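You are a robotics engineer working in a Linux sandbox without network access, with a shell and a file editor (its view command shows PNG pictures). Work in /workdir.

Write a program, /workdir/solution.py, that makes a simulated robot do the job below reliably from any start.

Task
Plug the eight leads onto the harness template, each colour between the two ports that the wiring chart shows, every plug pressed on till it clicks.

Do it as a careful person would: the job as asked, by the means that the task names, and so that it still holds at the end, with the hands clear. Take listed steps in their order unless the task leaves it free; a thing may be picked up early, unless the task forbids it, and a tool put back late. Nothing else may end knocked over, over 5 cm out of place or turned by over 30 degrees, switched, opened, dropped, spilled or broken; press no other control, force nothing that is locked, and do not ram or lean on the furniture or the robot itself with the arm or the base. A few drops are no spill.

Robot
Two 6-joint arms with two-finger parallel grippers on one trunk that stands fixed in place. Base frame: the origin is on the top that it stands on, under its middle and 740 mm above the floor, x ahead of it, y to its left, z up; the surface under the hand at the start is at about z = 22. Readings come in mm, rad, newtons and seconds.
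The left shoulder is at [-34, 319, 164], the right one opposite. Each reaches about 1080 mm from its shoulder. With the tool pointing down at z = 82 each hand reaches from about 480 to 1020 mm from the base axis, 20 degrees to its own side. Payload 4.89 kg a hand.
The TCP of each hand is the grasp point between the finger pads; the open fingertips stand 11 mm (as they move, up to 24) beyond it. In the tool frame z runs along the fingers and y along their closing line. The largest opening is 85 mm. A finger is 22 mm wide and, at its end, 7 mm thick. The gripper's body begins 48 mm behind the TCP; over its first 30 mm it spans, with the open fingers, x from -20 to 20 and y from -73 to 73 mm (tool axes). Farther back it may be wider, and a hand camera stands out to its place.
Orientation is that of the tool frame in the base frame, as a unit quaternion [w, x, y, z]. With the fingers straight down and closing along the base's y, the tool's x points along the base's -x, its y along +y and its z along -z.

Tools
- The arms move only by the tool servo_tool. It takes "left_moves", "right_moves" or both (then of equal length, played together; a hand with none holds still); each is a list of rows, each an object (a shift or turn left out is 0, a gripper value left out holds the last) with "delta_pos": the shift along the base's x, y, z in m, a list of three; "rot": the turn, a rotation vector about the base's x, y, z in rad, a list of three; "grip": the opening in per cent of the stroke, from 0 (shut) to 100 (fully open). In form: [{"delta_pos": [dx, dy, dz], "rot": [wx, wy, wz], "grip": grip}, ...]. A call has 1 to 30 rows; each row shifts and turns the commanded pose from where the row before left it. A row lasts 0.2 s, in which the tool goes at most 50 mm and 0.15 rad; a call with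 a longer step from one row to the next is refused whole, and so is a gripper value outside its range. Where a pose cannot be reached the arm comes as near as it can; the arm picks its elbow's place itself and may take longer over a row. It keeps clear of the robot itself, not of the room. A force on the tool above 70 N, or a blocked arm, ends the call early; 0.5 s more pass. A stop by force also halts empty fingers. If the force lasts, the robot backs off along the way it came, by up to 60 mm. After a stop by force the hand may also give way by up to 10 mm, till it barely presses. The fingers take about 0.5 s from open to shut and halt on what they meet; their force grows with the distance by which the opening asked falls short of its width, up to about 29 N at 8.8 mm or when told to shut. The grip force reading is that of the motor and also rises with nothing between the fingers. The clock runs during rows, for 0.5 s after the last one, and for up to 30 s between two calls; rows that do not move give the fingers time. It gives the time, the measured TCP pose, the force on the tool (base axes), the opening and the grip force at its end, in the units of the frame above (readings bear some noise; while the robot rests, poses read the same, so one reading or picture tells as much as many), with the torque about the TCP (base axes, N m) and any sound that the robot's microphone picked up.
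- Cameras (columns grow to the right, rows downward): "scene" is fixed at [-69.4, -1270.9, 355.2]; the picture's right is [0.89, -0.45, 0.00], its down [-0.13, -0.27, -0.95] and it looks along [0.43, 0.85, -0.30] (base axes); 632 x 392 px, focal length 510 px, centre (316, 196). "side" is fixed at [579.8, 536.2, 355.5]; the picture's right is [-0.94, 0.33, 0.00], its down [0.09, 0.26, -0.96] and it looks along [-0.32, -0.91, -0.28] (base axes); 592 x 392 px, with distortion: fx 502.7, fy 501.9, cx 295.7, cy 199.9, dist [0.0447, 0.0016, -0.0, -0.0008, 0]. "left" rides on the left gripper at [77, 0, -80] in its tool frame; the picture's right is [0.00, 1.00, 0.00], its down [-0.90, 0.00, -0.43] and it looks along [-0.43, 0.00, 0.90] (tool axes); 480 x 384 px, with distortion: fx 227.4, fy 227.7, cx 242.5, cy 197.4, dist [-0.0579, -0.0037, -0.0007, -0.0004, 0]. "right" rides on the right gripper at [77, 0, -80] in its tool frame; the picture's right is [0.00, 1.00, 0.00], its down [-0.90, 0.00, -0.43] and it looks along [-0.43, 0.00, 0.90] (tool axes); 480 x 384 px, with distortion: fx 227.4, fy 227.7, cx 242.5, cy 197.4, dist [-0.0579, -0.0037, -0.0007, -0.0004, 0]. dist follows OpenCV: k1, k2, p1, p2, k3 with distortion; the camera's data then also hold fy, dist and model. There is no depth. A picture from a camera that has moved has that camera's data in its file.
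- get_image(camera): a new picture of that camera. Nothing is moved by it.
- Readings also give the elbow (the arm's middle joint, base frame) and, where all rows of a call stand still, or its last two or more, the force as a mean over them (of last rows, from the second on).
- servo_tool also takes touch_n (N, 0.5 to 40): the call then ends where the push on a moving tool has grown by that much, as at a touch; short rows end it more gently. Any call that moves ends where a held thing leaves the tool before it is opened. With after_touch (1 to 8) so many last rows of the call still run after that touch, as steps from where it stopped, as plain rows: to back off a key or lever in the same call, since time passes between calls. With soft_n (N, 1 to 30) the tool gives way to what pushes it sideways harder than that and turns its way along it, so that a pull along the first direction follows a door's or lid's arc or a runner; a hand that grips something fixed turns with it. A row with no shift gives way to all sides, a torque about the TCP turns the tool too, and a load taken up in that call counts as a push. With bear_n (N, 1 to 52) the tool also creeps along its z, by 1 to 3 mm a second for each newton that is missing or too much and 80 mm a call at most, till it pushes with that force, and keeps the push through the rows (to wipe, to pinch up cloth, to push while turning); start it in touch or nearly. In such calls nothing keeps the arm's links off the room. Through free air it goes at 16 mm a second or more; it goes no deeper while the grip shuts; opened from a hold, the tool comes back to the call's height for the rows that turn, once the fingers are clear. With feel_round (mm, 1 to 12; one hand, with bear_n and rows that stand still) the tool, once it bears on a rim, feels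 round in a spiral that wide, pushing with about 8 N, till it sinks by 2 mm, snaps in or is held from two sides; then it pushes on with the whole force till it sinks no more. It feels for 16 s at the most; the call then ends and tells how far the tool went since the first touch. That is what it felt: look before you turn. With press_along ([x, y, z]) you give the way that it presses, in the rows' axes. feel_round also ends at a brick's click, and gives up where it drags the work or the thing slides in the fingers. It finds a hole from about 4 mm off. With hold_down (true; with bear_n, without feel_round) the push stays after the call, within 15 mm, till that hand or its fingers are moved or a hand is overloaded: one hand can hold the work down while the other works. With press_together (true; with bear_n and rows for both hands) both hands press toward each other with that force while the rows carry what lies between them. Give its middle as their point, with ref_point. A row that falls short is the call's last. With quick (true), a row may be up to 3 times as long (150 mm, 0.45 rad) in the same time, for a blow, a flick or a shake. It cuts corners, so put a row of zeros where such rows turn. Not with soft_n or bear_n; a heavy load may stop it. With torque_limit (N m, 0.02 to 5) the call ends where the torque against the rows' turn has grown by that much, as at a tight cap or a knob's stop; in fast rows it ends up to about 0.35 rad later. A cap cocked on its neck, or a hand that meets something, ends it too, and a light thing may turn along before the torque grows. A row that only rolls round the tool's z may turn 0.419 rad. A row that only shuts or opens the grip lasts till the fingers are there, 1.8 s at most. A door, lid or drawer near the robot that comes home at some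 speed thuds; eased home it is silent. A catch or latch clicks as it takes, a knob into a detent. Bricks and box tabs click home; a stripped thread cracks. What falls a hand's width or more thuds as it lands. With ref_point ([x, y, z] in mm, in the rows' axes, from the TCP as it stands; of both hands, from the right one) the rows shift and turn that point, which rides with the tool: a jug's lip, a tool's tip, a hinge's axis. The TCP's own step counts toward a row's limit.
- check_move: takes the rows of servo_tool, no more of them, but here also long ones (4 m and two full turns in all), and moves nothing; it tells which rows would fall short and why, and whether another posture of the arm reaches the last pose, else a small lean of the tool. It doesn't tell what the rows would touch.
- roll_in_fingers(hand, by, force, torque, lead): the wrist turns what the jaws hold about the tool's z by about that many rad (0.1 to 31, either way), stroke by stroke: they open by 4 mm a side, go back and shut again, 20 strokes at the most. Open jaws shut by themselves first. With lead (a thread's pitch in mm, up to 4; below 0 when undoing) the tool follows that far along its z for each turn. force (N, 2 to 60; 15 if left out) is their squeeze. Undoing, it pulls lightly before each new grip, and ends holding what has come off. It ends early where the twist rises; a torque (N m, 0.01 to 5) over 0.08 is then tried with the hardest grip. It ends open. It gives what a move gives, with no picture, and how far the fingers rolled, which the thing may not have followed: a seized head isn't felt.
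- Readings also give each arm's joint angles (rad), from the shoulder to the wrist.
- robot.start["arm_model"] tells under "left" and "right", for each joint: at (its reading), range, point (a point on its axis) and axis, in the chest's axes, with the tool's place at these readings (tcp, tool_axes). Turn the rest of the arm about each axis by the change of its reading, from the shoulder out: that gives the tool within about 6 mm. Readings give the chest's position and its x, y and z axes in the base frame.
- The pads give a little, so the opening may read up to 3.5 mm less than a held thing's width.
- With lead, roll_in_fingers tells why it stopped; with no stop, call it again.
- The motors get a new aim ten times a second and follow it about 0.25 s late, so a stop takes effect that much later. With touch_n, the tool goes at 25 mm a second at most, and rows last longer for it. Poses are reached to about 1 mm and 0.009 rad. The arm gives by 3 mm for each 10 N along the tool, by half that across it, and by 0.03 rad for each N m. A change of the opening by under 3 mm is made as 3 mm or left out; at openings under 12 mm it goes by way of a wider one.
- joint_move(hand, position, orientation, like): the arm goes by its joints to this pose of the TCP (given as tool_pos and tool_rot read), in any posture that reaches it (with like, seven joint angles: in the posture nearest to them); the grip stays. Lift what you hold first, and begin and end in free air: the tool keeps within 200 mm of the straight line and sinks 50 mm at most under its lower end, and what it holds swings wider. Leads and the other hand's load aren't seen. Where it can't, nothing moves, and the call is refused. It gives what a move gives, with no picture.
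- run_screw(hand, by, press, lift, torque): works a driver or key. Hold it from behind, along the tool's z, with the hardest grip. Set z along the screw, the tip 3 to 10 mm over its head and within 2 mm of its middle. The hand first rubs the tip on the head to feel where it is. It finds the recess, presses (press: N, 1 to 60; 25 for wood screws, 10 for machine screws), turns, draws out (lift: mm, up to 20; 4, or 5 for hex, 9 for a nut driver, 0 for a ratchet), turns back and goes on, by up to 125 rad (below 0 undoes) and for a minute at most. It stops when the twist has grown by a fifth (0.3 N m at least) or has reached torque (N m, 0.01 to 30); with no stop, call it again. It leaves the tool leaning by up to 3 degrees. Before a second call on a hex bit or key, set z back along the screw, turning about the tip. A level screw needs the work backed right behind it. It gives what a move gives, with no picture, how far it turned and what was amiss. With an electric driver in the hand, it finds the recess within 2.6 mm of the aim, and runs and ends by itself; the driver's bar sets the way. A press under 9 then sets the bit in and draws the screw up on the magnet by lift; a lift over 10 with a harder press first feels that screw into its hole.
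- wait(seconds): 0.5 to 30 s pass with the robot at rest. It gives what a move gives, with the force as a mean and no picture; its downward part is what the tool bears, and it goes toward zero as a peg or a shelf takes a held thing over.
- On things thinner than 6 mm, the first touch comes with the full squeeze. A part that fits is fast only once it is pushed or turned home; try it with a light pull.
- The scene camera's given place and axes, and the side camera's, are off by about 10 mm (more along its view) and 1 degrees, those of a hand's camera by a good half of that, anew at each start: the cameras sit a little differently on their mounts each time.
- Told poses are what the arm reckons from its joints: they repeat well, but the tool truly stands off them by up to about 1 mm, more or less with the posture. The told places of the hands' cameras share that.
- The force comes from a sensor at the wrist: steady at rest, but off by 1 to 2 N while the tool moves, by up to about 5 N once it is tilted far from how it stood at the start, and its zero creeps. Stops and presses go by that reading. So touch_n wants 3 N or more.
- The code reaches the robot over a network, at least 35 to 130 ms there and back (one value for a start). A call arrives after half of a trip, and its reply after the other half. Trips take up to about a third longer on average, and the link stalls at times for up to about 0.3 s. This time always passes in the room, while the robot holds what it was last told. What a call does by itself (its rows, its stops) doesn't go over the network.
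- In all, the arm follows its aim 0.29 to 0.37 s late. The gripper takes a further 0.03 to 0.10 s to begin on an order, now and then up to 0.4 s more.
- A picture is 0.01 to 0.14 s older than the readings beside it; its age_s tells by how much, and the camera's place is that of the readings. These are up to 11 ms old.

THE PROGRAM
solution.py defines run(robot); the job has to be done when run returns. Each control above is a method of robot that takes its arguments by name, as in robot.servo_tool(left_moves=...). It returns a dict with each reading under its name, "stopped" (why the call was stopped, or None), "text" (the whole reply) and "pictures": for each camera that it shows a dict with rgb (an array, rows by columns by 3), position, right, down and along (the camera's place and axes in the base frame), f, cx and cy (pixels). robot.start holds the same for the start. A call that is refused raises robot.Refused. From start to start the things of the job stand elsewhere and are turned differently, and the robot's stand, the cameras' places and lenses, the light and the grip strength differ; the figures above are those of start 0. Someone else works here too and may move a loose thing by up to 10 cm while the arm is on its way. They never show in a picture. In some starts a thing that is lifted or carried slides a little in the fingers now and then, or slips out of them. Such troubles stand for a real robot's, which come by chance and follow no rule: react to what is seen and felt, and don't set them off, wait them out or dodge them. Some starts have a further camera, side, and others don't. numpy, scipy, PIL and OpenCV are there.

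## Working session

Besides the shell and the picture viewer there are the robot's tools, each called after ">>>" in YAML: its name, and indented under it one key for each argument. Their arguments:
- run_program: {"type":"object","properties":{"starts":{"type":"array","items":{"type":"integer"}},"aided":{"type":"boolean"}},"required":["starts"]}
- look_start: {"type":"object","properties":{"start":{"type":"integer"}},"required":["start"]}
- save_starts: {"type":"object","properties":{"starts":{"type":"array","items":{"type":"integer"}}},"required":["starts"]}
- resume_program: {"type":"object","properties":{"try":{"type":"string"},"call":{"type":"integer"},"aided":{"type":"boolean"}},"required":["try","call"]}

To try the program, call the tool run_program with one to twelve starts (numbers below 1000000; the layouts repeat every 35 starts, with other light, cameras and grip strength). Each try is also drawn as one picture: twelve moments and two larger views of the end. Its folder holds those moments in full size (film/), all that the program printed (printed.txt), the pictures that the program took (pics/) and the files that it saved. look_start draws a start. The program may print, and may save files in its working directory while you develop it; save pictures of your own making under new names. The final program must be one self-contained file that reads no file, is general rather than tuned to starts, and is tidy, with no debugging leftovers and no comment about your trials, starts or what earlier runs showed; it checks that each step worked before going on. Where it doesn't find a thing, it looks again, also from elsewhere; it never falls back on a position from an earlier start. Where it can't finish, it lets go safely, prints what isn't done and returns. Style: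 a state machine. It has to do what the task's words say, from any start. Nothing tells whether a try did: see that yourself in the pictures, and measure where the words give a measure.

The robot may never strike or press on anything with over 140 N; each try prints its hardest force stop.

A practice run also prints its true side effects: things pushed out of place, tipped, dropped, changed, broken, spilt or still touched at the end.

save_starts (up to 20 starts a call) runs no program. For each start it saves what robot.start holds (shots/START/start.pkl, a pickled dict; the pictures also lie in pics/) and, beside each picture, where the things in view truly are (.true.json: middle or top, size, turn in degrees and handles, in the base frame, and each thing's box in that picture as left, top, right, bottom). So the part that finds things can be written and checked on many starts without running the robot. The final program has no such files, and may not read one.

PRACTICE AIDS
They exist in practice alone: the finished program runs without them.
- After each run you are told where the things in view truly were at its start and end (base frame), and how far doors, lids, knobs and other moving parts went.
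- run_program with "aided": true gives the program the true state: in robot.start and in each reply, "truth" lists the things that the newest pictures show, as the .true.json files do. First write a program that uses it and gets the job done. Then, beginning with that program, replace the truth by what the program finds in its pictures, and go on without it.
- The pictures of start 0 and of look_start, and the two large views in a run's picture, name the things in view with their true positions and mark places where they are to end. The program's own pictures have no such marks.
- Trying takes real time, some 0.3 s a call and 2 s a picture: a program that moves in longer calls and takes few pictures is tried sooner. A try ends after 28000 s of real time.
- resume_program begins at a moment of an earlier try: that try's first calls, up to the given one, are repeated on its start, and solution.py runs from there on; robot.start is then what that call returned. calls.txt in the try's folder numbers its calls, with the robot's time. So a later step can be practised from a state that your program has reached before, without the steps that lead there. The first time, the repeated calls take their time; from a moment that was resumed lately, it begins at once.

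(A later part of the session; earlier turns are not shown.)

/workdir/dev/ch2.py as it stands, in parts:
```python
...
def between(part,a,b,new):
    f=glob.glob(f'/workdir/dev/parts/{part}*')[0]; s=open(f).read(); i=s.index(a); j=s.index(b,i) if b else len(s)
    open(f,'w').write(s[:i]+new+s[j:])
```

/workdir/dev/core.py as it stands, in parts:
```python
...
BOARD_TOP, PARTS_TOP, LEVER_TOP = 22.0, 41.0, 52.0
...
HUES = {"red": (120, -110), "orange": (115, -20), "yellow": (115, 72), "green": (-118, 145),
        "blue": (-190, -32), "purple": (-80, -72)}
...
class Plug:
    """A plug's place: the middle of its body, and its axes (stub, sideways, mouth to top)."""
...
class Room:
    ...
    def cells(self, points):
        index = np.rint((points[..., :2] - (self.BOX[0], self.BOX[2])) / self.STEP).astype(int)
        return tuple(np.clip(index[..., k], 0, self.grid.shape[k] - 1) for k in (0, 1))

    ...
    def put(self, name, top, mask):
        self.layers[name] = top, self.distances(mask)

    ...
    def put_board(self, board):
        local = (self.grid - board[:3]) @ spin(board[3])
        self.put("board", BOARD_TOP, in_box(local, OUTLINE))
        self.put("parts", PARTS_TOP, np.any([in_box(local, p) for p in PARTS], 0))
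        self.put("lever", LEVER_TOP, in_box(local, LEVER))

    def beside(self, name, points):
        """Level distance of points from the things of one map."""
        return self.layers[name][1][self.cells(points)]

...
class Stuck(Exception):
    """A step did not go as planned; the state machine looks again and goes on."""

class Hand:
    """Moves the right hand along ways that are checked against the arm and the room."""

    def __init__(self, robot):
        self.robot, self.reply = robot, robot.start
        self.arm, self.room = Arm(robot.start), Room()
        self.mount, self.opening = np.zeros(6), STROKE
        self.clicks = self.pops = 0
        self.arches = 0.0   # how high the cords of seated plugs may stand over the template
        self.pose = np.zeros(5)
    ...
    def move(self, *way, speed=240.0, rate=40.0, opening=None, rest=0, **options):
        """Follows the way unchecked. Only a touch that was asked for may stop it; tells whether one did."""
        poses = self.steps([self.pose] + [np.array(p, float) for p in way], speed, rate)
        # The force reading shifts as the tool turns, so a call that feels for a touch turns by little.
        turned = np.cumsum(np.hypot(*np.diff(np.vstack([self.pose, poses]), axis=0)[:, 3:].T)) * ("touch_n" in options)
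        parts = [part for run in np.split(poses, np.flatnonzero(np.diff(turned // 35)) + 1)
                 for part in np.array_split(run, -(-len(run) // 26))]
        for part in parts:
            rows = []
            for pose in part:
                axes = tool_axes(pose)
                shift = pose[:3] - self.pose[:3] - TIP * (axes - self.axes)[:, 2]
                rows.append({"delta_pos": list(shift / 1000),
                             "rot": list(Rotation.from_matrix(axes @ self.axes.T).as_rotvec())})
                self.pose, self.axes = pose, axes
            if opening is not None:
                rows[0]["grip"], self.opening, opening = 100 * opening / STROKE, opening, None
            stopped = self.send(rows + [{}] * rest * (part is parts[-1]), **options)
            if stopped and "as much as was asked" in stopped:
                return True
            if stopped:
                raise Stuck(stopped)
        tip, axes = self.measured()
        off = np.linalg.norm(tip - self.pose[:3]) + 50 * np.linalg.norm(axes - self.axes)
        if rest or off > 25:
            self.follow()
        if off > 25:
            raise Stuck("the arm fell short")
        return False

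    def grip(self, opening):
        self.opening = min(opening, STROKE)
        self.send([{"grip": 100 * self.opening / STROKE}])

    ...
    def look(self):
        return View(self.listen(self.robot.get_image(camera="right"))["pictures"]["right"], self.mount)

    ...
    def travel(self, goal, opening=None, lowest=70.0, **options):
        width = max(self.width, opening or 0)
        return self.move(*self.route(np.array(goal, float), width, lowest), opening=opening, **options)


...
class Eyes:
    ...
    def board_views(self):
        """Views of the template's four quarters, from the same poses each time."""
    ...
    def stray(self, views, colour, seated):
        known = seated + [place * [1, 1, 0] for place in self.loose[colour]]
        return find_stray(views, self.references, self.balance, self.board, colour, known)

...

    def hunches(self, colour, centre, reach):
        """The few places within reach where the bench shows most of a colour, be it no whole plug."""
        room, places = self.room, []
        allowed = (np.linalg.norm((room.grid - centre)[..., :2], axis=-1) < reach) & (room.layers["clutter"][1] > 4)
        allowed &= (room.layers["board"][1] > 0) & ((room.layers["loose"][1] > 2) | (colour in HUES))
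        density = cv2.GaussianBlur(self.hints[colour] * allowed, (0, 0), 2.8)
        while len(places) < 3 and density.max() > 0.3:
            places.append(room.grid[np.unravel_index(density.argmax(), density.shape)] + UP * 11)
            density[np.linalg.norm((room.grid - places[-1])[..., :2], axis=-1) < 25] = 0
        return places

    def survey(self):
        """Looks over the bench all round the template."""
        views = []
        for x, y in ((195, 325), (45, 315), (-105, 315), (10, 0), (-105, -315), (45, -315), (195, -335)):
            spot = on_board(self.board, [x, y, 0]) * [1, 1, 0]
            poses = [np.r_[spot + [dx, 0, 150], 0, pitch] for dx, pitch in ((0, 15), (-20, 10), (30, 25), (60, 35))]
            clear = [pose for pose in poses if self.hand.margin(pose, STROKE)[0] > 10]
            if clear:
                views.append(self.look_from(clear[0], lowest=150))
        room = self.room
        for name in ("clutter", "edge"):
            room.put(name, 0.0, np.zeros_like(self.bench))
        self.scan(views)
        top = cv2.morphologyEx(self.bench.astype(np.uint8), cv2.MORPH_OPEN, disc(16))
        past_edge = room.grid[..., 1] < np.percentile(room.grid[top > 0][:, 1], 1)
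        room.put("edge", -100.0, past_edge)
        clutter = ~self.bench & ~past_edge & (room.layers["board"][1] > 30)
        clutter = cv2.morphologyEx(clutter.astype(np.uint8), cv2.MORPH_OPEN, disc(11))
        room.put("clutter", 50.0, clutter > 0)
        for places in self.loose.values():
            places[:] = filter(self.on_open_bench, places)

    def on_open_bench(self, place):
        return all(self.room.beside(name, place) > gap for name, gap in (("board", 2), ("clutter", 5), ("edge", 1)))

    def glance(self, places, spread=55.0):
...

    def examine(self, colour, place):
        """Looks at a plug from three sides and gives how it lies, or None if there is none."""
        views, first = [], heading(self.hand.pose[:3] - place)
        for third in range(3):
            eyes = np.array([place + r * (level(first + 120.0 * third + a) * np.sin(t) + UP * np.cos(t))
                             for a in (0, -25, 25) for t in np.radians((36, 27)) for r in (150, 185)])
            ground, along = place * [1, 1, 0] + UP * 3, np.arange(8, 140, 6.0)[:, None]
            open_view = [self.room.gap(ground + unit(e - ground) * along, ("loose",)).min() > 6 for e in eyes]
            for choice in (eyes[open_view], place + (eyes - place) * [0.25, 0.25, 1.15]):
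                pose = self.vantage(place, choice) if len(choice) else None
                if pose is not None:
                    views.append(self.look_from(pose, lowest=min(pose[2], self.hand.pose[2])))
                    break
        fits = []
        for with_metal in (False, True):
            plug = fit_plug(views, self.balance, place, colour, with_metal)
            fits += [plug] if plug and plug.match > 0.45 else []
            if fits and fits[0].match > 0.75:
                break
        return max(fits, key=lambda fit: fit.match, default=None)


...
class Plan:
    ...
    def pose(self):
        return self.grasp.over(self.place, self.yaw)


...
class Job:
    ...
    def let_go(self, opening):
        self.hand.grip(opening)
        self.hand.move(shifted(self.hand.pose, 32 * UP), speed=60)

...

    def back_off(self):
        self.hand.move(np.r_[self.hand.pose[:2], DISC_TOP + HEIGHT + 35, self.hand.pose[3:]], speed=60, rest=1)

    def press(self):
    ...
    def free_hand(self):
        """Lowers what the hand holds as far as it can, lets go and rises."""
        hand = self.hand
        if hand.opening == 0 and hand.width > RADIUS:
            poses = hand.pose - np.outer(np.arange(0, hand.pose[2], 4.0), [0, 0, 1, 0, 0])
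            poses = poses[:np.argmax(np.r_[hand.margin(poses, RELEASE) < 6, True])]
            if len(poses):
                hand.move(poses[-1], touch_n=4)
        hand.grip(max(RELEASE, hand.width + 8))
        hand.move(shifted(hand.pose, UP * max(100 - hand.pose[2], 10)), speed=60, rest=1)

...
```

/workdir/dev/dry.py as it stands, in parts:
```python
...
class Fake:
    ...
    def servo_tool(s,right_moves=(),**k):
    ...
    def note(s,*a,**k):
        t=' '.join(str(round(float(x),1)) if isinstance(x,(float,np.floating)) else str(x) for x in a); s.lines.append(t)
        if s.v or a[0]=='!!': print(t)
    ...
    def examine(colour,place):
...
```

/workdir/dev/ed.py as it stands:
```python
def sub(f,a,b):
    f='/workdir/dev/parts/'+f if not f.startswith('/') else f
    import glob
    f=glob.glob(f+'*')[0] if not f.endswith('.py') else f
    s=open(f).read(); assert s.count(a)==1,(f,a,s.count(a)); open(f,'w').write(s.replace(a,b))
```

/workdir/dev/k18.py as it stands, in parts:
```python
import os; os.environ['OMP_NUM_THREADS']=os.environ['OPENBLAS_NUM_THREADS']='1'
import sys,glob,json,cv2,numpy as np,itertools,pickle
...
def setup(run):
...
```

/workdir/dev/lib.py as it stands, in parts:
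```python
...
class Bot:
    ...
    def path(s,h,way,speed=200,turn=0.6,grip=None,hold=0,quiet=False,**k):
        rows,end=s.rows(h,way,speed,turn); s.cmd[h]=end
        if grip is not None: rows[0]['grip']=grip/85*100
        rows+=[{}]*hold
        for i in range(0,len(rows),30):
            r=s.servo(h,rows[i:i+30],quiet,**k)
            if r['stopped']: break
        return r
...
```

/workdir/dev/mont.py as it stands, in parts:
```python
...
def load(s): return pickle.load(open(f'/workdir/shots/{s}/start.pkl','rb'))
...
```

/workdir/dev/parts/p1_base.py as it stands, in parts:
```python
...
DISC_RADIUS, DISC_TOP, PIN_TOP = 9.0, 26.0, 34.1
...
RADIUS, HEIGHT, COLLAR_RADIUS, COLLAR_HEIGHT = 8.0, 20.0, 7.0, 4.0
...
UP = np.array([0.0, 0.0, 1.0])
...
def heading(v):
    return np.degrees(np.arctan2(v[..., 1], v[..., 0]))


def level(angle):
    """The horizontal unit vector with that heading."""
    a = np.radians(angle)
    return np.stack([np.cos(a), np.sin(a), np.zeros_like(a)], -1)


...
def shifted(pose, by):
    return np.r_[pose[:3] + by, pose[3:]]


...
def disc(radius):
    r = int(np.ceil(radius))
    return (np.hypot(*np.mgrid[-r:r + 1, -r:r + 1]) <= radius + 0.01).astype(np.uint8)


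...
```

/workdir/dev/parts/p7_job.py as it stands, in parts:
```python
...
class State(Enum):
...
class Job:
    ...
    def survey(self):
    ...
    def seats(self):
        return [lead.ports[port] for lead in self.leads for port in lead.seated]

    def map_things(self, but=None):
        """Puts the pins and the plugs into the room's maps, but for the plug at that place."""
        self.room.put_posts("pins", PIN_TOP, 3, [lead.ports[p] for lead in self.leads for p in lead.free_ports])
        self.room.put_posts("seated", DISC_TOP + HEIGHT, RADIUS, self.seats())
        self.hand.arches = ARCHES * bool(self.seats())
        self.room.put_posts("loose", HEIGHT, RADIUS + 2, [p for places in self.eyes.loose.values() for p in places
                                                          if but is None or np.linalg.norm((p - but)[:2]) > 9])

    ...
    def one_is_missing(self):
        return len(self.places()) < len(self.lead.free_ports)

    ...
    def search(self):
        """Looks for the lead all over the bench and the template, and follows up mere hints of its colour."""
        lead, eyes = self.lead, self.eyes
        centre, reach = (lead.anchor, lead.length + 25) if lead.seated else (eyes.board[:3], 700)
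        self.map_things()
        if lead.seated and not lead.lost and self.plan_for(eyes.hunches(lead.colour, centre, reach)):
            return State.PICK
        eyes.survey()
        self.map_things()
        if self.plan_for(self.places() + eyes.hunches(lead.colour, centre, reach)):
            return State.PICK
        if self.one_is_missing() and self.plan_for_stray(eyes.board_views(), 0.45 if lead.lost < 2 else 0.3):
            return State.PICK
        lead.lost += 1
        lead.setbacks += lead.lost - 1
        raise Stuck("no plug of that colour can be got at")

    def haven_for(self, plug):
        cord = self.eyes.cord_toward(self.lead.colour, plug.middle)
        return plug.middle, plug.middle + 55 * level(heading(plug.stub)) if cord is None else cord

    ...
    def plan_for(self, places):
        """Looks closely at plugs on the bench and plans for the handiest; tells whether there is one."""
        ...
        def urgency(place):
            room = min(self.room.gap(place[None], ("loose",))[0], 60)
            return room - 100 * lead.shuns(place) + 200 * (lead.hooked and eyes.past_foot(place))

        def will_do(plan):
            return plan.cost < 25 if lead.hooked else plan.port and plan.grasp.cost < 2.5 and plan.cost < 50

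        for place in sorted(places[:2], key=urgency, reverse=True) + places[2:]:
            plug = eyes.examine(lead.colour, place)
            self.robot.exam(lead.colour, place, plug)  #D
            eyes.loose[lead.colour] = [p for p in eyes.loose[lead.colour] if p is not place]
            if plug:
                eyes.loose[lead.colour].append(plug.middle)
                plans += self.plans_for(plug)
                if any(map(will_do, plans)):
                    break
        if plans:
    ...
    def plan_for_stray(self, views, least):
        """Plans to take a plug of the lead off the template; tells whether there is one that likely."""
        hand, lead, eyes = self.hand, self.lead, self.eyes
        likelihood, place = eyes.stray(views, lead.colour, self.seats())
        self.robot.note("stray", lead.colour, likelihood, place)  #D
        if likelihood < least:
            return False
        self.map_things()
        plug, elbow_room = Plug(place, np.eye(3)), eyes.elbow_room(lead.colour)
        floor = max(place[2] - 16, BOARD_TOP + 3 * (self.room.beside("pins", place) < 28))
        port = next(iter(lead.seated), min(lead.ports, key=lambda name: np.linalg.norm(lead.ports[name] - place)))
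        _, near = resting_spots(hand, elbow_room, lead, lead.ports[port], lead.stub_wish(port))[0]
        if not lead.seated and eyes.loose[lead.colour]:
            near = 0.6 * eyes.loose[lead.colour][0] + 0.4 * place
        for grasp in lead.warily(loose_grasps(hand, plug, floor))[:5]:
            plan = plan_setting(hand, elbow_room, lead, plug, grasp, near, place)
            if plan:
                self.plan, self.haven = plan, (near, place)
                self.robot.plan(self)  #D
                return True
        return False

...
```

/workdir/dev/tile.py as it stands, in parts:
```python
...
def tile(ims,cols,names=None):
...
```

```bash
cd /workdir/dev; export PYTHONPATH=$PYTHONPATH:.; cp -r parts parts_040; cat > e50.py <<'E'
from ch2 import *
sub('p5','''        for name in ("clutter", "edge"):
            room.put(name, 0.0, np.zeros_like(self.bench))''','''        for name in ("clutter", "fringe", "edge"):
            room.put(name, 0.0, np.zeros_like(self.bench))''')
sub('p5','''        clutter = ~self.bench & ~past_edge & (room.layers["board"][1] > 30)
        clutter = cv2.morphologyEx(clutter.astype(np.uint8), cv2.MORPH_OPEN, disc(11))
        room.put("clutter", 50.0, clutter > 0)
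''','''        covered = (~self.bench & ~past_edge & (room.layers["board"][1] > 30)).astype(np.uint8)
        clutter = cv2.morphologyEx(covered, cv2.MORPH_OPEN, disc(11)) > 0
        room.put("clutter", 50.0, clutter)
        _, things = cv2.connectedComponents(cv2.morphologyEx(covered, cv2.MORPH_OPEN, disc(4)))
        room.put("fringe", -100.0, np.isin(things, things[clutter]) & (room.layers["clutter"][1] < 50))
''')
sub('p5','''    def on_open_bench(self, place):
        return all(self.room.beside(name, place) > gap for name, gap in (("board", 2), ("clutter", 5), ("edge", 1)))
''','''    def on_open_bench(self, places):
        """Whether places lie about the template, and not on it, on other things or past the bench's edge."""
        gaps = [self.room.beside(name, places) > gap for name, gap in (("board", 2), ("fringe", 5), ("edge", 1))]
        return np.all(gaps, 0) & (np.linalg.norm((places - self.board[:3])[..., :2], axis=-1) < WORK_RADIUS)
''')
sub('p5','''    def hunches(self, colour, centre, reach):
        """The few places within reach where the bench shows most of a colour, be it no whole plug."""
        room, places = self.room, []
        allowed = (np.linalg.norm((room.grid - centre)[..., :2], axis=-1) < reach) & (room.layers["clutter"][1] > 4)
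        allowed &= (room.layers["board"][1] > 0) & ((room.layers["loose"][1] > 2) | (colour in HUES))
        density = cv2.GaussianBlur(self.hints[colour] * allowed, (0, 0), 2.8)
        while len(places) < 3 and density.max() > 0.3:''','''    def hunches(self, colour, centre, reach, least=0.3):
        """The few places within reach where the bench shows most of a colour, be it no whole plug."""
        room, places = self.room, []
        allowed = (np.linalg.norm((room.grid - centre)[..., :2], axis=-1) < reach) & self.on_open_bench(room.grid)
        allowed &= (room.layers["loose"][1] > 2) | (colour in HUES)
        density = cv2.GaussianBlur(self.hints[colour] * allowed, (0, 0), 2.8)
        while len(places) < 3 and density.max() > least:''')
E
python e50.py; grep -n "PATIENCE\|ARCHES" parts/p1_base.py; sed -n 1,60p parts/p1_base.py; sed -n 1,70p dry.py
```

```text
54:ARCHES = 88.0                              # the height at which the fingers pass over the cords on the template
56:PATIENCE, ALL_PATIENCE = 20, 70            # the setbacks after which a lead is left, and the whole job
"""Plugs the eight leads onto the harness template as the wiring chart shows.

Lengths are in mm, angles in degrees unless a name says otherwise, places in the base frame.
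The right hand does the work and its camera the looking; the left hand keeps out of the way.
A pose is [x, y, z, yaw, pitch] of the point midway between the shut fingertips.
"""
import contextlib
import itertools
from dataclasses import dataclass, field
from enum import Enum, auto

import cv2
import numpy as np
from scipy.ndimage import gaussian_filter1d, map_coordinates
from scipy.optimize import brentq, least_squares, linear_sum_assignment
from scipy.spatial.transform import Rotation

# ---------------------------------------------------------------- the things

# Template, in its own frame: origin in the middle of its top, x toward the pickups.
PORTS = {
    "battery": (-96, -156), "jack": (-96, -72), "tone": (-96, 6),
    "volume out": (-96, 72), "volume t": (-96, 114), "volume in": (-96, 156),
    "preamp 9v": (-20, -156), "preamp out": (-20, -114), "preamp in": (-20, -72),
    "switch out": (-20, 30), "switch b": (-20, 72), "switch m": (-20, 114), "switch n": (-20, 156),
    "bridge": (58, -122), "middle": (58, 0), "neck": (58, 122),
}
OUTLINE = (-131, 132, -186, 186)
PANELS = [(-124, -52, 50, 178), (-46, 26, 8, 178), (-46, 26, -178, -50)]
PARTS = [(-80, -52, -167, -109), (-80, -53, -86, -57), (-78, -54, -6, 18), (-78, -54, 66, 90),
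         (7, 21, 40, 102), (7, 20, -172, -127),
         (87, 113, -164, -80), (87, 113, -42, 42), (87, 113, 80, 164)]
LEVER = (10, 18, 66, 76)
FOOT = (-106.0, -160.0, 0.0)   # the near one on the right; a cord may run behind it, under the template
BOARD_TOP, PARTS_TOP, LEVER_TOP = 22.0, 41.0, 52.0
DISC_RADIUS, DISC_TOP, PIN_TOP = 9.0, 26.0, 34.1

# Plug: heights count from its mouth; the cord leaves it sideways through a stub.
RADIUS, HEIGHT, COLLAR_RADIUS, COLLAR_HEIGHT = 8.0, 20.0, 7.0, 4.0
BODY_MIDDLE = (HEIGHT + COLLAR_HEIGHT) / 2
STUB_HEIGHT, STUB_RADIUS, STUB_REACH, CORD_RADIUS = 13.0, 2.3, 14.0, 1.3

# Lead: how much longer it is than its ports are apart, how far out its hanging end swings from the held one,
# how far that end is dragged to stand it up, and how far it is eased back once it has been pulled straight.
SLACK, OVERHANG, DRAG, EASE = 108.0, 37.0, 30.0, 12.0

# Gripper.
TIP, STROKE, FINGER_HALF_WIDTH, FINGER_THICKNESS = 24.3, 85.0, 11.0, 7.0
UP = np.array([0.0, 0.0, 1.0])

RELEASE = 26.0                             # the opening that lets go of a plug
HOVER = 36.0                               # the height of a plug's mouth over its port before it goes on
STRETCH_HEIGHT = 42.0                      # and over the bench while its cord is pulled straight
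ARCHES = 88.0                              # the height at which the fingers pass over the cords on the template
PUSH, HARDEST_PUSH = 32.0, 48.0            # N: on a plug in the fingers, and on its top
PATIENCE, ALL_PATIENCE = 20, 70            # the setbacks after which a lead is left, and the whole job
PARKED = np.array([400.0, 400.0, 380.0])   # where the left hand waits


# ---------------------------------------------------------------- geometry
from t12 import *
import sys,time,collections,traceback
WIRING=dict(red=('battery','preamp 9v'),black=('jack','preamp out'),orange=('preamp in','volume out'),purple=('tone','volume t'),green=('switch out','volume in'),blue=('bridge','switch b'),yellow=('middle','switch m'),white=('neck','switch n'))
class Fake:
    class Refused(Exception): pass
    def __init__(s,start,verbose):
        s.start=start; s.p=np.array(start['right_tool_pos'],float); w,x,y,z=start['right_tool_rot']; s.R=Rotation.from_quat([x,y,z,w]); s.op=85; s.t=0; s.v=verbose; s.lines=[]; s.pressing=False
    def servo_tool(s,right_moves=(),**k):
        for r in right_moves:
            d=np.array(r.get('delta_pos',[0,0,0]))*1000; w=np.array(r.get('rot',[0,0,0])); assert np.linalg.norm(d)<=50 and np.linalg.norm(w)<=.15
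            s.p+=d; s.R=Rotation.from_rotvec(w)*s.R; s.t+=max(.2,np.linalg.norm(d)/25*('touch_n' in k))
            if 'grip' in r: s.op=r['grip']*.85 or (16 if 'rot' not in r else 0)
        st=None; tx=''; s.t+=.6
        if 'feel_round' in k: s.p[2]-=8; st='it sank'; tx='heard: snap'; s.t+=7
        x,y,z,w=s.R.as_quat()
        return {'right_tool_pos':s.p.copy(),'right_tool_rot':[w,x,y,z],'right_opening':s.op,'right_contact_force':[0,0,0],'right_grasp_force':30,'stopped':st,'text':tx}
    def note(s,*a,**k):
        t=' '.join(str(round(float(x),1)) if isinstance(x,(float,np.floating)) else str(x) for x in a); s.lines.append(t)
        if s.v or a[0]=='!!': print(t)
    def keep(s,*a): pass
    snap=keep; exam=keep
    def trouble(s,*a): s.note('!!',*a,sys.exc_info()[1])
    def pics(s,n): return []
    def plan(s,j): s.note('plan',j.plan.plug.middle,j.plan.plug.tilt,j.grasp.pose,j.grasp.cover,j.grasp.pitch,round(j.plan.cost,1),*((j.plan.port,round(j.plan.yaw),j.plan.spot) if j.plan.port else (j.plan.pose,)))
def setup(run,verbose=False):
    s=int(run.split('start')[1]); H,E,L,P=world(s,'../runs/'+run)
    sv=[e for e in L if e[0]=='survey'][0]; ns=[n for n in P.order if n<=sv[1]][-7:]
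    R=Fake(H.robot.start,verbose); H.robot=R
    it=iter(ns); lf=E.look_from; E.look_from=lambda *a,**k: View(P[next(it)],H.mount); E.bench[:]=False; E.loose={c:[] for c in COLOURS}; del H.room.layers['clutter']; E.survey()
    E.look_from=lambda pose,lowest=70.: H.travel(pose,opening=STROKE,lowest=lowest,rest=1)
    J=Job(R); J.hand,J.eyes,J.room=H,E,H.room
    E.stray=lambda *a:(0,None); E.wiring=WIRING; E.find_wiring=lambda:None; E.survey=lambda:None
    J.make_room=lambda:State.READ_CHART
    return J,H,E,R
def dry(run,seed,verbose=False,plying=.4):
    rng=np.random.default_rng(seed); J,H,E,R=setup(run,verbose)
    E.scan=lambda v:None
    def examine(colour,place):
        import core; keep=core.fit_plug; core.fit_plug=lambda *a:None
        try: Eyes.examine(E,colour,place)
        finally: core.fit_plug=keep
        l=J.lead; h=heading(l.anchor-place)+rng.normal()*30 if l.seated else rng.uniform(0,360)
        if rng.random()>(plying if not l.moves or J.grasp.cover else 1): return Plug(place*[1,1,0]+12*UP,plug_axes(level(h),UP))
        if l.moves and not J.grasp.cover: return Plug(place*[1,1,0]+8*UP,spin(J.set_yaw-J.grasp.pose[3])@J.plan.plug.axes)
        a=level(h+rng.choice([-90,90])); r=np.radians(rng.choice([-20,10,40,80]))
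        return Plug(place*[1,1,0]+8*UP,plug_axes(level(h)*np.cos(r)+UP*np.sin(r),a))
    E.examine=examine; sa=J.set_aside
    def set_aside():
        r=sa(); J.set_yaw=H.pose[3]; return r
    J.set_aside=set_aside
    t=time.time(); J.run(); c=collections.Counter(l.split()[1] for l in R.lines if l.startswith('=='))
    print(run,seed,'cpu',round(time.time()-t),'sim',round(R.t),'aside',c['SET_ASIDE'],[l.split()[2][:3] for l in R.lines if l.startswith('== LAY')],[l.split()[-9:] and l for l in R.lines if l.startswith('plan') and ' 0.0 0 ' in l][:0],collections.Counter(l.split('] ')[2].split()[0]+'/'+l.split('] ')[2].split()[1] for l in R.lines if l.startswith('plan') and l.split('] ')[1].startswith('90')))
if __name__=='__main__':
    for s in sys.argv[2:]: dry('013_start'+s,int(sys.argv[1]),len(sys.argv)==3)
```

```bash
cd /workdir/dev; export PYTHONPATH=$PYTHONPATH:.; cat > e51.py <<'E'
from ch2 import *
sub('p1','''PUSH, HARDEST_PUSH =''','''WORK_RADIUS = 560.0                        # how far from the template's middle leads are looked for
PUSH, HARDEST_PUSH =''')
sub('p5','''    def examine(self, colour, place):
        """Looks at a plug from three sides and gives how it lies, or None if there is none."""''','''    def examine(self, colour, place, least):
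        """Looks at a plug from three sides and gives how it lies, or None if none matches the views that well."""''')
sub('p5','plug.match > 0.45 else []','plug.match > least else []')
sub('p5','def hunches(self, colour, centre, reach, least=0.3):','def hunches(self, colour, centre, reach, least):')
sub('p7','plug = eyes.examine(lead.colour, place)','plug = eyes.examine(lead.colour, place, 0.3 if lead.lost and lead.colour in HUES else 0.45)')
between('p7','''        centre, reach = (lead.anchor''','''    def haven_for(''','''        centre, reach = (lead.anchor, lead.length + 25) if lead.seated else (eyes.board[:3], WORK_RADIUS)
        self.map_things()
        if lead.seated and not lead.lost and self.plan_for(eyes.hunches(lead.colour, centre, reach, 0.3)):
            return State.PICK
        eyes.survey()
        self.map_things()
        hunches = eyes.hunches(lead.colour, centre, reach, 0.2 if lead.lost else 0.3)
        if self.plan_for(self.places() + hunches):
            return State.PICK
        if self.one_is_missing() and self.plan_for_stray(eyes.board_views(), 0.45 if lead.lost < 2 else 0.3):
            return State.PICK
        lead.lost += 1
        lead.setbacks += lead.lost - 1
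        if lead.lost > 2 and hunches and not lead.hooked and self.plan_blindly(hunches[0]):
            return State.PICK
        raise Stuck("no plug of that colour can be got at")

''')
between('p7','''        hand, lead, eyes = self.hand, self.lead, self.eyes
        likelihood, place =''','''        port = next(iter(lead.seated), min(''','''        likelihood, place = self.eyes.stray(views, self.lead.colour, self.seats())
        self.robot.note("stray", self.lead.colour, likelihood, place)  #D
        return likelihood >= least and self.plan_blindly(place)

    def plan_blindly(self, place):
        """Plans to take a plug however it lies and put it down where it is seen better; tells whether it can."""
        hand, lead, eyes = self.hand, self.lead, self.eyes
        self.map_things(but=place)
        plug, elbow_room = Plug(place, np.eye(3)), eyes.elbow_room(lead.colour)
        floor = max(place[2] - 16, BOARD_TOP + 3 * (self.room.beside("pins", place) < 28)) * (place[2] > BOARD_TOP)
''')
E
python e51.py; python build.py; sed -n '/def search/,/def haven_for/p;/def plan_for_stray/,/carrying a plug/p' parts/p7_job.py; grep -n "def find_stray" -A48 parts/p3_board.py | tail -22
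sed -i 's/def examine(colour,place):/def examine(colour,place,least):/; s/Eyes.examine(E,colour,place)/Eyes.examine(E,colour,place,least)/' dry.py
cat > k32.py <<'E'
import os; os.environ['OMP_NUM_THREADS']=os.environ['OPENBLAS_NUM_THREADS']='1'
from k18 import *
import sys
for run in sys.argv[1:]:
    try: e,P,V,quads=setup(run)
    except Exception as x: print(run,'ERR',repr(x)); continue
    out=[]
    for c,ps in e.loose.items():
        if len(ps)!=2: out.append((c,[p[:2].round().tolist() for p in ps]))
    allp=[p for ps in e.loose.values() for p in ps]
    print(run,e.board.round(),len(allp),out,'min fringe',round(min(e.room.beside('fringe',p) for p in allp)),'min clutter',round(min(e.room.beside('clutter',p) for p in allp)),'max r',round(max(np.linalg.norm((p-e.board[:3])[:2]) for p in allp)),flush=True)
    im=np.dstack([e.bench*120,e.bench*120+(e.room.layers['clutter'][1]<0)*60,e.bench*120+(e.room.layers['fringe'][1]<0)*130]).astype(np.uint8)
    for p in allp: cv2.circle(im,tuple(int(v) for v in e.room.cells(p)[::-1]),5,(0,255,0),1)
    cv2.imwrite(f'fr_{run}.png',im[::-1,::-1])
E
(timeout 1100 python k32.py 040_start413 040_start32 040_start399 040_start33 040_start34 040_start385 040_start387 040_start396 040_start402 040_start403 040_start409 040_start410 037_start20 037_start21 037_start22 037_start23 037_start24 037_start25 037_start26 037_start27 037_start29 037_start30 037_start31 > k32.txt 2>&1 &)
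cat > ../solution.py <<'E'
import numpy as np
def show(tag, r):
    print(tag, '|', ' / '.join(l for l in r['text'].splitlines() if not l.startswith(('left', 'chest'))), flush=True)
def run(robot):
    show('start', robot.start)
    p = np.array(robot.start['right_tool_pos'], float)
    out = np.r_[p[:2] - (60, -420), 0]; out /= np.linalg.norm(out); side = np.array([-out[1], out[0], 0]); up = np.array([0, 0, 1.])
    for name, d in (('up', up), ('out', out), ('out+up', out + up), ('side', side), ('-side', -side)):
        show('check ' + name, robot.check_move(right_moves=[{'delta_pos': list(d * 0.005)}] * 6))
    for i in range(2):
        show('up', robot.servo_tool(right_moves=[{'delta_pos': [0, 0, 0.004]}] * 3 + [{}]))
    show('grip', robot.servo_tool(right_moves=[{'grip': 31}]))
    show('up', robot.servo_tool(right_moves=[{'delta_pos': [0, 0, 0.01]}] * 4 + [{}]))
    show('out+up', robot.servo_tool(right_moves=[{'delta_pos': list((out + up) * 0.005)}] * 4 + [{}]))
    show('up', robot.servo_tool(right_moves=[{'delta_pos': [0, 0, 0.01]}] * 4 + [{}]))
E
```

```text
    def search(self):
        """Looks for the lead all over the bench and the template, and follows up mere hints of its colour."""
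        lead, eyes = self.lead, self.eyes
        centre, reach = (lead.anchor, lead.length + 25) if lead.seated else (eyes.board[:3], WORK_RADIUS)
        self.map_things()
        if lead.seated and not lead.lost and self.plan_for(eyes.hunches(lead.colour, centre, reach, 0.3)):
            return State.PICK
        eyes.survey()
        self.map_things()
        hunches = eyes.hunches(lead.colour, centre, reach, 0.2 if lead.lost else 0.3)
        if self.plan_for(self.places() + hunches):
            return State.PICK
        if self.one_is_missing() and self.plan_for_stray(eyes.board_views(), 0.45 if lead.lost < 2 else 0.3):
            return State.PICK
        lead.lost += 1
        lead.setbacks += lead.lost - 1
        if lead.lost > 2 and hunches and not lead.hooked and self.plan_blindly(hunches[0]):
            return State.PICK
        raise Stuck("no plug of that colour can be got at")

    def haven_for(self, plug):
    def plan_for_stray(self, views, least):
        """Plans to take a plug of the lead off the template; tells whether there is one that likely."""
        likelihood, place = self.eyes.stray(views, self.lead.colour, self.seats())
        self.robot.note("stray", self.lead.colour, likelihood, place)  #D
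        return likelihood >= least and self.plan_blindly(place)

    def plan_blindly(self, place):
        """Plans to take a plug however it lies and put it down where it is seen better; tells whether it can."""
        hand, lead, eyes = self.hand, self.lead, self.eyes
        self.map_things(but=place)
        plug, elbow_room = Plug(place, np.eye(3)), eyes.elbow_room(lead.colour)
        floor = max(place[2] - 16, BOARD_TOP + 3 * (self.room.beside("pins", place) < 28)) * (place[2] > BOARD_TOP)
        port = next(iter(lead.seated), min(lead.ports, key=lambda name: np.linalg.norm(lead.ports[name] - place)))
        _, near = resting_spots(hand, elbow_room, lead, lead.ports[port], lead.stub_wish(port))[0]
        if not lead.seated and eyes.loose[lead.colour]:
            near = 0.6 * eyes.loose[lead.colour][0] + 0.4 * place
        for grasp in lead.warily(loose_grasps(hand, plug, floor))[:5]:
            plan = plan_setting(hand, elbow_room, lead, plug, grasp, near, place)
            if plan:
                self.plan, self.haven = plan, (near, place)
                self.robot.plan(self)  #D
                return True
        return False

    # -------------------------------------------------------- carrying a plug
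133-CHART_HALF_WIDTH, CHART_LENGTH, CHART_DEPTH = 204.0, 308.0, 190.0
134-
135-
136-def chart_axes(yaw):
137-    """Up the chart's face, across it, and out of it."""
138-    ahead, slope = level(np.asarray(yaw, float)), np.radians(CHART_SLOPE)
139-    return (ahead * np.cos(slope) + UP * np.sin(slope), np.cross(UP, ahead),
140-            UP * np.cos(slope) - ahead * np.sin(slope))
141-
142-
143-def chart_dots(charts):
144-    up, across, _ = (a[:, None] for a in chart_axes(charts[:, 2]))
145-    ports = np.array(list(PORTS.values()), float)
146-    return (charts * [1, 1, 0])[:, None] + (ports[:, :1] + CHART_MIDDLE) * up + ports[:, 1:] * CHART_STRETCH * across
147-
148-
149-def read_chart(views, balance, near):
150-    """The chart's place and the two ports of each colour, or None if they cannot be read for sure."""
151-    images = [cv2.GaussianBlur(v.rgb * balance, (0, 0), 1.0) for v in views]
152-    marks = []
153-    for rgb in images:
154-        ink = np.max([likeness(rgb, rgb, c) for c in HUES], 0).astype(np.float32)
```

>>> resume_program:
  try: "040_start399"
  call: 275

```text
start 399: the program ran to its end; ended at 591 s after 11 calls; force stops 0; side effects: none; picture: runs/041_start399/film.png
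truly, at the start (base frame, mm): white lead middle [195.0, -68.0, 6.0]; white plug middle [132.0, -125.0, 10.0], turned 70.0 degrees; white plug middle [279.0, -65.0, 10.0], turned 151.0 degrees; yellow lead middle [231.0, -812.0, 4.0]; yellow plug middle [118.0, -793.0, 8.0], turned -7.0 degrees; yellow plug middle [312.0, -789.0, 8.0], turned -80.0 degrees; blue lead middle [351.0, -573.0, 4.0]; blue plug middle [205.0, -581.0, 10.0], turned 26.0 degrees; blue plug middle [485.0, -633.0, 10.0], turned 132.0 degrees; green lead middle [346.0, -726.0, 5.0]; green plug middle [225.0, -709.0, 10.0], turned 15.0 degrees; green plug middle [447.0, -795.0, 10.0], turned 123.0 degrees; purple lead middle [199.0, 47.0, 6.0]; purple plug middle [121.0, 5.0, 10.0], turned 66.0 degrees; purple plug middle [282.0, 14.0, 10.0], turned 120.0 degrees; orange lead middle [241.0, -673.0, 5.0]
truly, at the end (base frame, mm): white lead middle [196.0, -68.0, 6.0]; white plug middle [132.0, -125.0, 10.0], turned 70.0 degrees; white plug middle [280.0, -64.0, 10.0], turned 148.0 degrees; yellow lead middle [231.0, -812.0, 4.0]; yellow plug middle [118.0, -793.0, 8.0], turned -7.0 degrees; yellow plug middle [312.0, -789.0, 8.0], turned -80.0 degrees; blue lead middle [401.0, -393.0, 40.0]; blue plug middle [382.0, -506.0, 37.0], turned 26.0 degrees; blue plug middle [304.0, -313.0, 37.0], turned 8.0 degrees; green lead middle [346.0, -726.0, 5.0]; green plug middle [225.0, -709.0, 10.0], turned 15.0 degrees; green plug middle [447.0, -795.0, 10.0], turned 123.0 degrees; purple lead middle [199.0, 47.0, 6.0]; purple plug middle [121.0, 5.0, 10.0], turned 66.0 degrees; purple plug middle [282.0, 14.0, 10.0], turned 120.0 degrees; orange lead middle [241.0, -673.0, 5.0]
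 1: the arm would meet the robot's body; short by 4.0 mm and 0.0 rad) / right joints allow a turn about the tool's z of: [0.0, -0.349]
up | clock: 586.2 / right_tool_pos: [219.7, -453.6, 56.5] / right_tool_rot: [-0.039, 0.951, -0.282, -0.125] / right_contact_force: [0.6, -0.4, -0.2] / right_moment: [0.0, 0.02, -0.01] / right_opening: 16.1 / right_grasp_force: 29.7 / right_joint angles: [-0.956, -0.681, 0.0, 2.728, 1.803, 1.665, 2.772] / right_elbow: [-88.0, -197.1, 493.8] / right hand out of reach, approached as far as the arm can: row 1 (row 1: the arm would meet the robot's body; short by 4.0 mm and 0.0 rad) / right joints allow a turn about the tool's z of: [0.0, -0.349]
grip | clock: 587.3 / right_tool_pos: [219.7, -453.6, 56.4] / right_tool_rot: [-0.039, 0.951, -0.282, -0.125] / right_contact_force: [1.0, 0.1, 0.1] / right_mean force: [0.56, -0.09, 0.15] / right_moment: [-0.06, 0.1, 0.01] / right_opening: 26.9 / right_grasp_force: 0.1 / right_joint angles: [-0.956, -0.681, 0.0, 2.728, 1.803, 1.665, 2.772] / right_elbow: [-88.0, -197.1, 493.8] / right joints allow a turn about the tool's z of: [0.0, -0.349]
up | clock: 588.1 / right_tool_pos: [219.7, -453.6, 56.4] / right_tool_rot: [-0.039, 0.951, -0.282, -0.125] / right_contact_force: [0.7, 0.0, 0.1] / right_moment: [-0.04, 0.07, -0.01] / right_opening: 26.9 / right_grasp_force: 0.0 / right_joint angles: [-0.956, -0.681, 0.0, 2.728, 1.803, 1.665, 2.772] / right_elbow: [-88.0, -197.1, 493.8] / right hand out of reach, approached as far as the arm can: row 1 (row 1: the arm would meet the robot's body; short by 10.0 mm and 0.0 rad) / right joints allow a turn about the tool's z of: [0.0, -0.349]
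out+up | clock: 589.8 / right_tool_pos: [239.7, -457.5, 76.6] / right_tool_rot: [-0.039, 0.951, -0.282, -0.125] / right_contact_force: [-0.5, 0.1, -0.2] / right_moment: [-0.04, -0.07, -0.03] / right_opening: 26.9 / right_grasp_force: 0.0 / right_joint angles: [-0.887, -0.613, 0.0, 2.651, 1.787, 1.648, 2.84] / right_elbow: [-89.2, -226.1, 512.0] / right joints allow a turn about the tool's z of: [0.175, -2.269]
up | clock: 591.4 / right_tool_pos: [239.2, -457.3, 115.9] / right_tool_rot: [-0.039, 0.951, -0.282, -0.125] / right_contact_force: [0.6, -0.5, -0.7] / right_moment: [0.09, 0.08, -0.03] / right_opening: 26.9 / right_grasp_force: 0.1 / right_joint angles: [-0.887, -0.682, 0.0, 2.562, 1.628, 1.648, 2.84] / right_elbow: [-104.0, -208.0, 494.0] / right joints allow a turn about the tool's z of: [0.175, -5.76]
```

```bash
cd /workdir; cp dev/final_040.py solution.py; cat runs/041_start399/printed.txt | cut -c1-900; cat dev/k32.txt
```

```text
start | clock: 584.1 / right_tool_pos: [219.7, -453.6, 56.5] / right_tool_rot: [-0.039, 0.951, -0.282, -0.125] / right_contact_force: [0.4, 0.0, 1.9] / right_mean force: [-0.83, 0.31, 9.09] / right_moment: [-0.03, -0.03, -0.01] / right_opening: 16.1 / right_grasp_force: 29.8 / right_joint angles: [-0.956, -0.681, 0.0, 2.728, 1.803, 1.665, 2.772] / right_elbow: [-88.0, -197.1, 493.8] / right hand out of reach, approached as far as the arm can: row 3 (row 3: the arm would meet the robot's body; short by 0.0 mm and 0.0 rad) / right joints allow a turn about the tool's z of: [0.0, -0.349] / the right tool went since the first touch: [-4.0, 3.8, -8.2] / heard: snap / stopped in row 3 (right hand): it sank and bears again, or is held from two sides; the commanded pose is now the measured one
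check up | right hand would fall short: row 1, 2, 3, 4, 5, 6 (row 1: the arm would meet the robot's body; short by 5.0 mm and 0.0 rad; another posture of the arm reaches the last pose)
check out | every row is in reach
check out+up | every row is in reach
check side | right hand would fall short: row 1, 2, 3, 4, 5, 6 (row 1: the arm would meet the robot's body; short by 5.0 mm and 0.0 rad; no clear posture reaches the last pose from here; it does with the tool turned by [-0.244, -0.052, 0.052] rad about the base axes)
check -side | every row is in reach
up | clock: 585.3 / right_tool_pos: [219.7, -453.6, 56.5] / right_tool_rot: [-0.039, 0.951, -0.282, -0.125] / right_contact_force: [0.6, -0.3, -0.1] / right_moment: [-0.02, 0.01, -0.01] / right_opening: 16.1 / right_grasp_force: 29.6 / right_joint angles: [-0.956, -0.681, 0.0, 2.728, 1.803, 1.665, 2.772] / right_elbow: [-88.0, -197.1, 493.8] / right hand out of reach, approached as far as the arm can: row 1 (row 1: the arm would meet the robot's body; short by 4.0 mm and 0.0 rad) / right joints allow a turn about the tool's z of: [0.0, -0.349]
up | clock: 586.2 / right_tool_pos: [219.7, -453.6, 56.5] / right_tool_rot: [-0.039, 0.951, -0.282, -0.125] / right_contact_force: [0.6, -0.4, -0.2] / right_moment: [0.0, 0.02, -0.01] / right_opening: 16.1 / right_grasp_force: 29.7 / right_joint angles: [-0.956, -0.681, 0.0, 2.728, 1.803, 1.665, 2.772] / right_elbow: [-88.0, -197.1, 493.8] / right hand out of reach, approached as far as the arm can: row 1 (row 1: the arm would meet the robot's body; short by 4.0 mm and 0.0 rad) / right joints allow a turn about the tool's z of: [0.0, -0.349]
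grip | clock: 587.3 / right_tool_pos: [219.7, -453.6, 56.4] / right_tool_rot: [-0.039, 0.951, -0.282, -0.125] / right_contact_force: [1.0, 0.1, 0.1] / right_mean force: [0.56, -0.09, 0.15] / right_moment: [-0.06, 0.1, 0.01] / right_opening: 26.9 / right_grasp_force: 0.1 / right_joint angles: [-0.956, -0.681, 0.0, 2.728, 1.803, 1.665, 2.772] / right_elbow: [-88.0, -197.1, 493.8] / right joints allow a turn about the tool's z of: [0.0, -0.349]
up | clock: 588.1 / right_tool_pos: [219.7, -453.6, 56.4] / right_tool_rot: [-0.039, 0.951, -0.282, -0.125] / right_contact_force: [0.7, 0.0, 0.1] / right_moment: [-0.04, 0.07, -0.01] / right_opening: 26.9 / right_grasp_force: 0.0 / right_joint angles: [-0.956, -0.681, 0.0, 2.728, 1.803, 1.665, 2.772] / right_elbow: [-88.0, -197.1, 493.8] / right hand out of reach, approached as far as the arm can: row 1 (row 1: the arm would meet the robot's body; short by 10.0 mm and 0.0 rad) / right joints allow a turn about the tool's z of: [0.0, -0.349]
out+up | clock: 589.8 / right_tool_pos: [239.7, -457.5, 76.6] / right_tool_rot: [-0.039, 0.951, -0.282, -0.125] / right_contact_force: [-0.5, 0.1, -0.2] / right_moment: [-0.04, -0.07, -0.03] / right_opening: 26.9 / right_grasp_force: 0.0 / right_joint angles: [-0.887, -0.613, 0.0, 2.651, 1.787, 1.648, 2.84] / right_elbow: [-89.2, -226.1, 512.0] / right joints allow a turn about the tool's z of: [0.175, -2.269]
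up | clock: 591.4 / right_tool_pos: [239.2, -457.3, 115.9] / right_tool_rot: [-0.039, 0.951, -0.282, -0.125] / right_contact_force: [0.6, -0.5, -0.7] / right_moment: [0.09, 0.08, -0.03] / right_opening: 26.9 / right_grasp_force: 0.1 / right_joint angles: [-0.887, -0.682, 0.0, 2.562, 1.628, 1.648, 2.84] / right_elbow: [-104.0, -208.0, 494.0] / right joints allow a turn about the tool's z of: [0.175, -5.76]
040_start413 [ 322. -383.   22.   -0.] 15 [('red', [[176.0, -167.0]])] min fringe 47 min clutter 48 max r 419
040_start32 [ 372. -386.   22.    0.] 16 [] min fringe 64 min clutter 64 max r 448
040_start399 [ 322. -386.   22.    0.] 16 [] min fringe 43 min clutter 45 max r 458
040_start33 [ 369. -385.   23.    0.] 16 [] min fringe 46 min clutter 49 max r 413
040_start34 [ 371. -386.   22.    0.] 16 [] min fringe 27 min clutter 37 max r 521
040_start385 [ 372. -385.   23.    0.] 16 [] min fringe 34 min clutter 34 max r 447
040_start387 [ 368. -385.   23.    0.] 16 [] min fringe 62 min clutter 64 max r 444
040_start396 [ 371. -386.   23.    0.] 17 [('black', [[418.0, -128.0], [268.0, -58.0], [512.0, -473.0]])] min fringe 62 min clutter 63 max r 445
040_start402 [ 322. -386.   23.    0.] 16 [] min fringe 73 min clutter 74 max r 447
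040_start403 [ 369. -387.   23.   -0.] 15 [('black', [[330.0, -49.0]])] min fringe 58 min clutter 61 max r 410
040_start409 [ 372. -384.   23.    0.] 16 [] min fringe 59 min clutter 59 max r 479
040_start410 [ 372. -385.   23.   -0.] 16 [] min fringe 30 min clutter 31 max r 422
037_start20 [ 370. -386.   23.   -0.] 16 [] min fringe 39 min clutter 45 max r 443
037_start21 [ 319. -386.   23.   -0.] 16 [] min fringe 50 min clutter 51 max r 445
037_start22 [ 369. -386.   23.   -0.] 16 [] min fringe 58 min clutter 58 max r 446
037_start23 [ 370. -383.   23.   -0.] 16 [] min fringe 40 min clutter 42 max r 446
037_start24 [ 372. -385.   22.    0.] 17 [('white', [[297.0, -97.0], [150.0, -177.0], [520.0, -585.0]])] min fringe 9 min clutter 11 max r 479
037_start25 [ 370. -385.   23.   -0.] 16 [] min fringe 31 min clutter 31 max r 422
037_start26 [ 322. -385.   22.   -0.] 15 [('black', [[315.0, -55.0]])] min fringe 46 min clutter 47 max r 429
037_start27 [ 370. -386.   22.   -0.] 16 [] min fringe 47 min clutter 47 max r 456
037_start29 [ 369. -385.   23.   -0.] 15 [('black', [[332.0, -62.0]])] min fringe 35 min clutter 40 max r 449
037_start30 [ 371. -386.   23.    0.] 15 [('black', [[300.0, -63.0]])] min fringe 44 min clutter 45 max r 428
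037_start31 [ 372. -384.   23.   -0.] 16 [] min fringe 29 min clutter 29 max r 409
```

```bash
cd /workdir/dev; export PYTHONPATH=$PYTHONPATH:.; cat > e52.py <<'E'
from ch2 import *
sub('p1','WORK_RADIUS = 560.0','WORK_RADIUS = 590.0')
sub('p4','''class Hand:
''','''class FellShort(Stuck):
    """The arm did not get to a pose, though nothing stopped it."""


class Hand:
''')
sub('p4','raise Stuck("the arm fell short")','raise FellShort("the arm fell short")')
sub('p4','''    def grip(self, opening):
''','''    def rise(self, top):
        """Goes up to that height; where the arm would meet itself, it veers outward or aside as little as will do."""
        outward = heading(self.pose[:3] - self.arm.shoulder)
        for share, turn in ((0, 0), (0.25, 0), (0.6, 0), (1.2, 0), (1.2, -60), (1.2, 60)):
            clear = shifted(self.pose, min(top - self.pose[2], 20) * (UP + share * level(outward + turn)))
            with contextlib.suppress(FellShort):
                self.move(clear, np.r_[clear[:2], top, clear[3:]], speed=60, rest=1)
            if self.pose[2] > top - 6:
                return
        raise Stuck("the hand cannot rise")

    def grip(self, opening):
''')
sub('p7','self.hand.move(shifted(self.hand.pose, 32 * UP), speed=60)','self.hand.rise(self.hand.pose[2] + 32)')
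sub('p7','''    def back_off(self):
        self.hand.move(np.r_[self.hand.pose[:2], DISC_TOP + HEIGHT + 35, self.hand.pose[3:]], speed=60, rest=1)
''','''    def back_off(self):
        self.hand.rise(DISC_TOP + HEIGHT + 35)
''')
sub('p7','hand.move(shifted(hand.pose, UP * max(100 - hand.pose[2], 10)), speed=60, rest=1)','hand.rise(max(hand.pose[2] + 10, 100))')
E
python e52.py; python build.py; sed -n 60,80p parts/p1_base.py; ls ../shots | head -50 | tr '\n' ' '; cat > ../solution.py <<'E'
import sys, pickle, glob; sys.path.insert(0,'/workdir/dev')
import numpy as np, core
def run(robot):
    if 'arm_model' not in robot.start:
        base = pickle.load(open('/workdir/shots/14/start.pkl', 'rb'))
        robot.start['arm_model'] = base['arm_model']
    hand = core.Hand(robot); hand.opening = 0
    send = hand.send
    def traced(rows, **k):
        r = send(rows, **k); print(len(rows), hand.reply['right_tool_pos'], hand.force, [l for l in hand.reply['text'].splitlines() if 'reach' in l or 'heard' in l], r); return r
    hand.send = traced
    hand.grip(core.RELEASE); hand.rise(hand.pose[2] + 32); print(hand.pose, hand.pops)
    hand.room.put_board(np.array([322., -386, 22, 0]))
    hand.travel(np.array([330., -380, 170, 0, 15]), opening=85, lowest=100, rest=1); print(hand.pose); hand.look()
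E
ls ../shots/14/start.pkl; python - <<'E'
import cv2
from tile import tile
cv2.imwrite('a.png',tile([cv2.resize(cv2.imread(f'fr_{r}.png'),None,fx=.7,fy=.7) for r in ('040_start413','040_start34','037_start24','040_start410')],2))
E
```

```text
# ---------------------------------------------------------------- geometry

def unit(v):
    return v / (np.linalg.norm(v, axis=-1, keepdims=True) + 1e-9)


def wrap(angle):
    return (angle + 180.0) % 360.0 - 180.0


def heading(v):
    return np.degrees(np.arctan2(v[..., 1], v[..., 0]))


def level(angle):
    """The horizontal unit vector with that heading."""
    a = np.radians(angle)
    return np.stack([np.cos(a), np.sin(a), np.zeros_like(a)], -1)


0 1 10 11 12 13 14 15 16 17 18 19 2 3 4 5 6 7 8 9 ../shots/14/start.pkl
```

>>> resume_program:
  try: "040_start399"
  call: 275

```text
start 399: the program ran to its end; ended at 595 s after 6 calls; force stops 0; side effects: none; picture: runs/042_start399/film.png
truly, at the start (base frame, mm): white lead middle [195.0, -68.0, 6.0]; white plug middle [132.0, -125.0, 10.0], turned 70.0 degrees; white plug middle [279.0, -65.0, 10.0], turned 151.0 degrees; yellow lead middle [231.0, -812.0, 4.0]; yellow plug middle [118.0, -793.0, 8.0], turned -7.0 degrees; yellow plug middle [312.0, -789.0, 8.0], turned -80.0 degrees; blue lead middle [351.0, -573.0, 4.0]; blue plug middle [205.0, -581.0, 10.0], turned 26.0 degrees; blue plug middle [485.0, -633.0, 10.0], turned 132.0 degrees; green lead middle [346.0, -726.0, 5.0]; green plug middle [225.0, -709.0, 10.0], turned 15.0 degrees; green plug middle [447.0, -795.0, 10.0], turned 123.0 degrees; purple lead middle [199.0, 47.0, 6.0]; purple plug middle [121.0, 5.0, 10.0], turned 66.0 degrees; purple plug middle [282.0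, 14.0, 10.0], turned 120.0 degrees; orange lead middle [241.0, -673.0, 5.0]
truly, at the end (base frame, mm): white lead middle [196.0, -68.0, 6.0]; white plug middle [132.0, -125.0, 10.0], turned 70.0 degrees; white plug middle [280.0, -64.0, 10.0], turned 148.0 degrees; yellow lead middle [231.0, -812.0, 4.0]; yellow plug middle [118.0, -793.0, 8.0], turned -7.0 degrees; yellow plug middle [312.0, -789.0, 8.0], turned -80.0 degrees; blue lead middle [401.0, -393.0, 40.0]; blue plug middle [382.0, -506.0, 37.0], turned 26.0 degrees; blue plug middle [304.0, -313.0, 37.0], turned 8.0 degrees; green lead middle [346.0, -726.0, 5.0]; green plug middle [225.0, -709.0, 10.0], turned 15.0 degrees; green plug middle [447.0, -795.0, 10.0], turned 123.0 degrees; purple lead middle [199.0, 47.0, 6.0]; purple plug middle [121.0, 5.0, 10.0], turned 66.0 degrees; purple plug middle [282.0, 14.0, 10.0], turned 120.0 degrees; orange lead middle [241.0, -673.0, 5.0]
1 [219.7, -453.6, 56.4] [ 0.01 -0.31  0.55] [] None
5 [219.7, -453.6, 56.4] [-0.1 -0.4  0.4] ["right hand out of reach, approached as far as the arm can: row 1 (row 1: the arm would meet the robot's body; short by 10.0 mm and 0.0 rad)"] None
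5 [224.4, -454.3, 88.6] [ 0.2 -0.7 -0.8] [] None
[ 219.16278686 -450.78808586   65.1324041  -213.0611232   -15.0386079 ] 0
15 [314.8, -414.4, 159.1] [ 0.3 -0.2  0.5] [] None
15 [336.3, -380.3, 193.4] [ 0.1 -0.2 -0.4] [] None
[ 3.29939323e+02 -3.80210046e+02  1.69947416e+02  8.33496795e-02
  1.51739619e+01]
```

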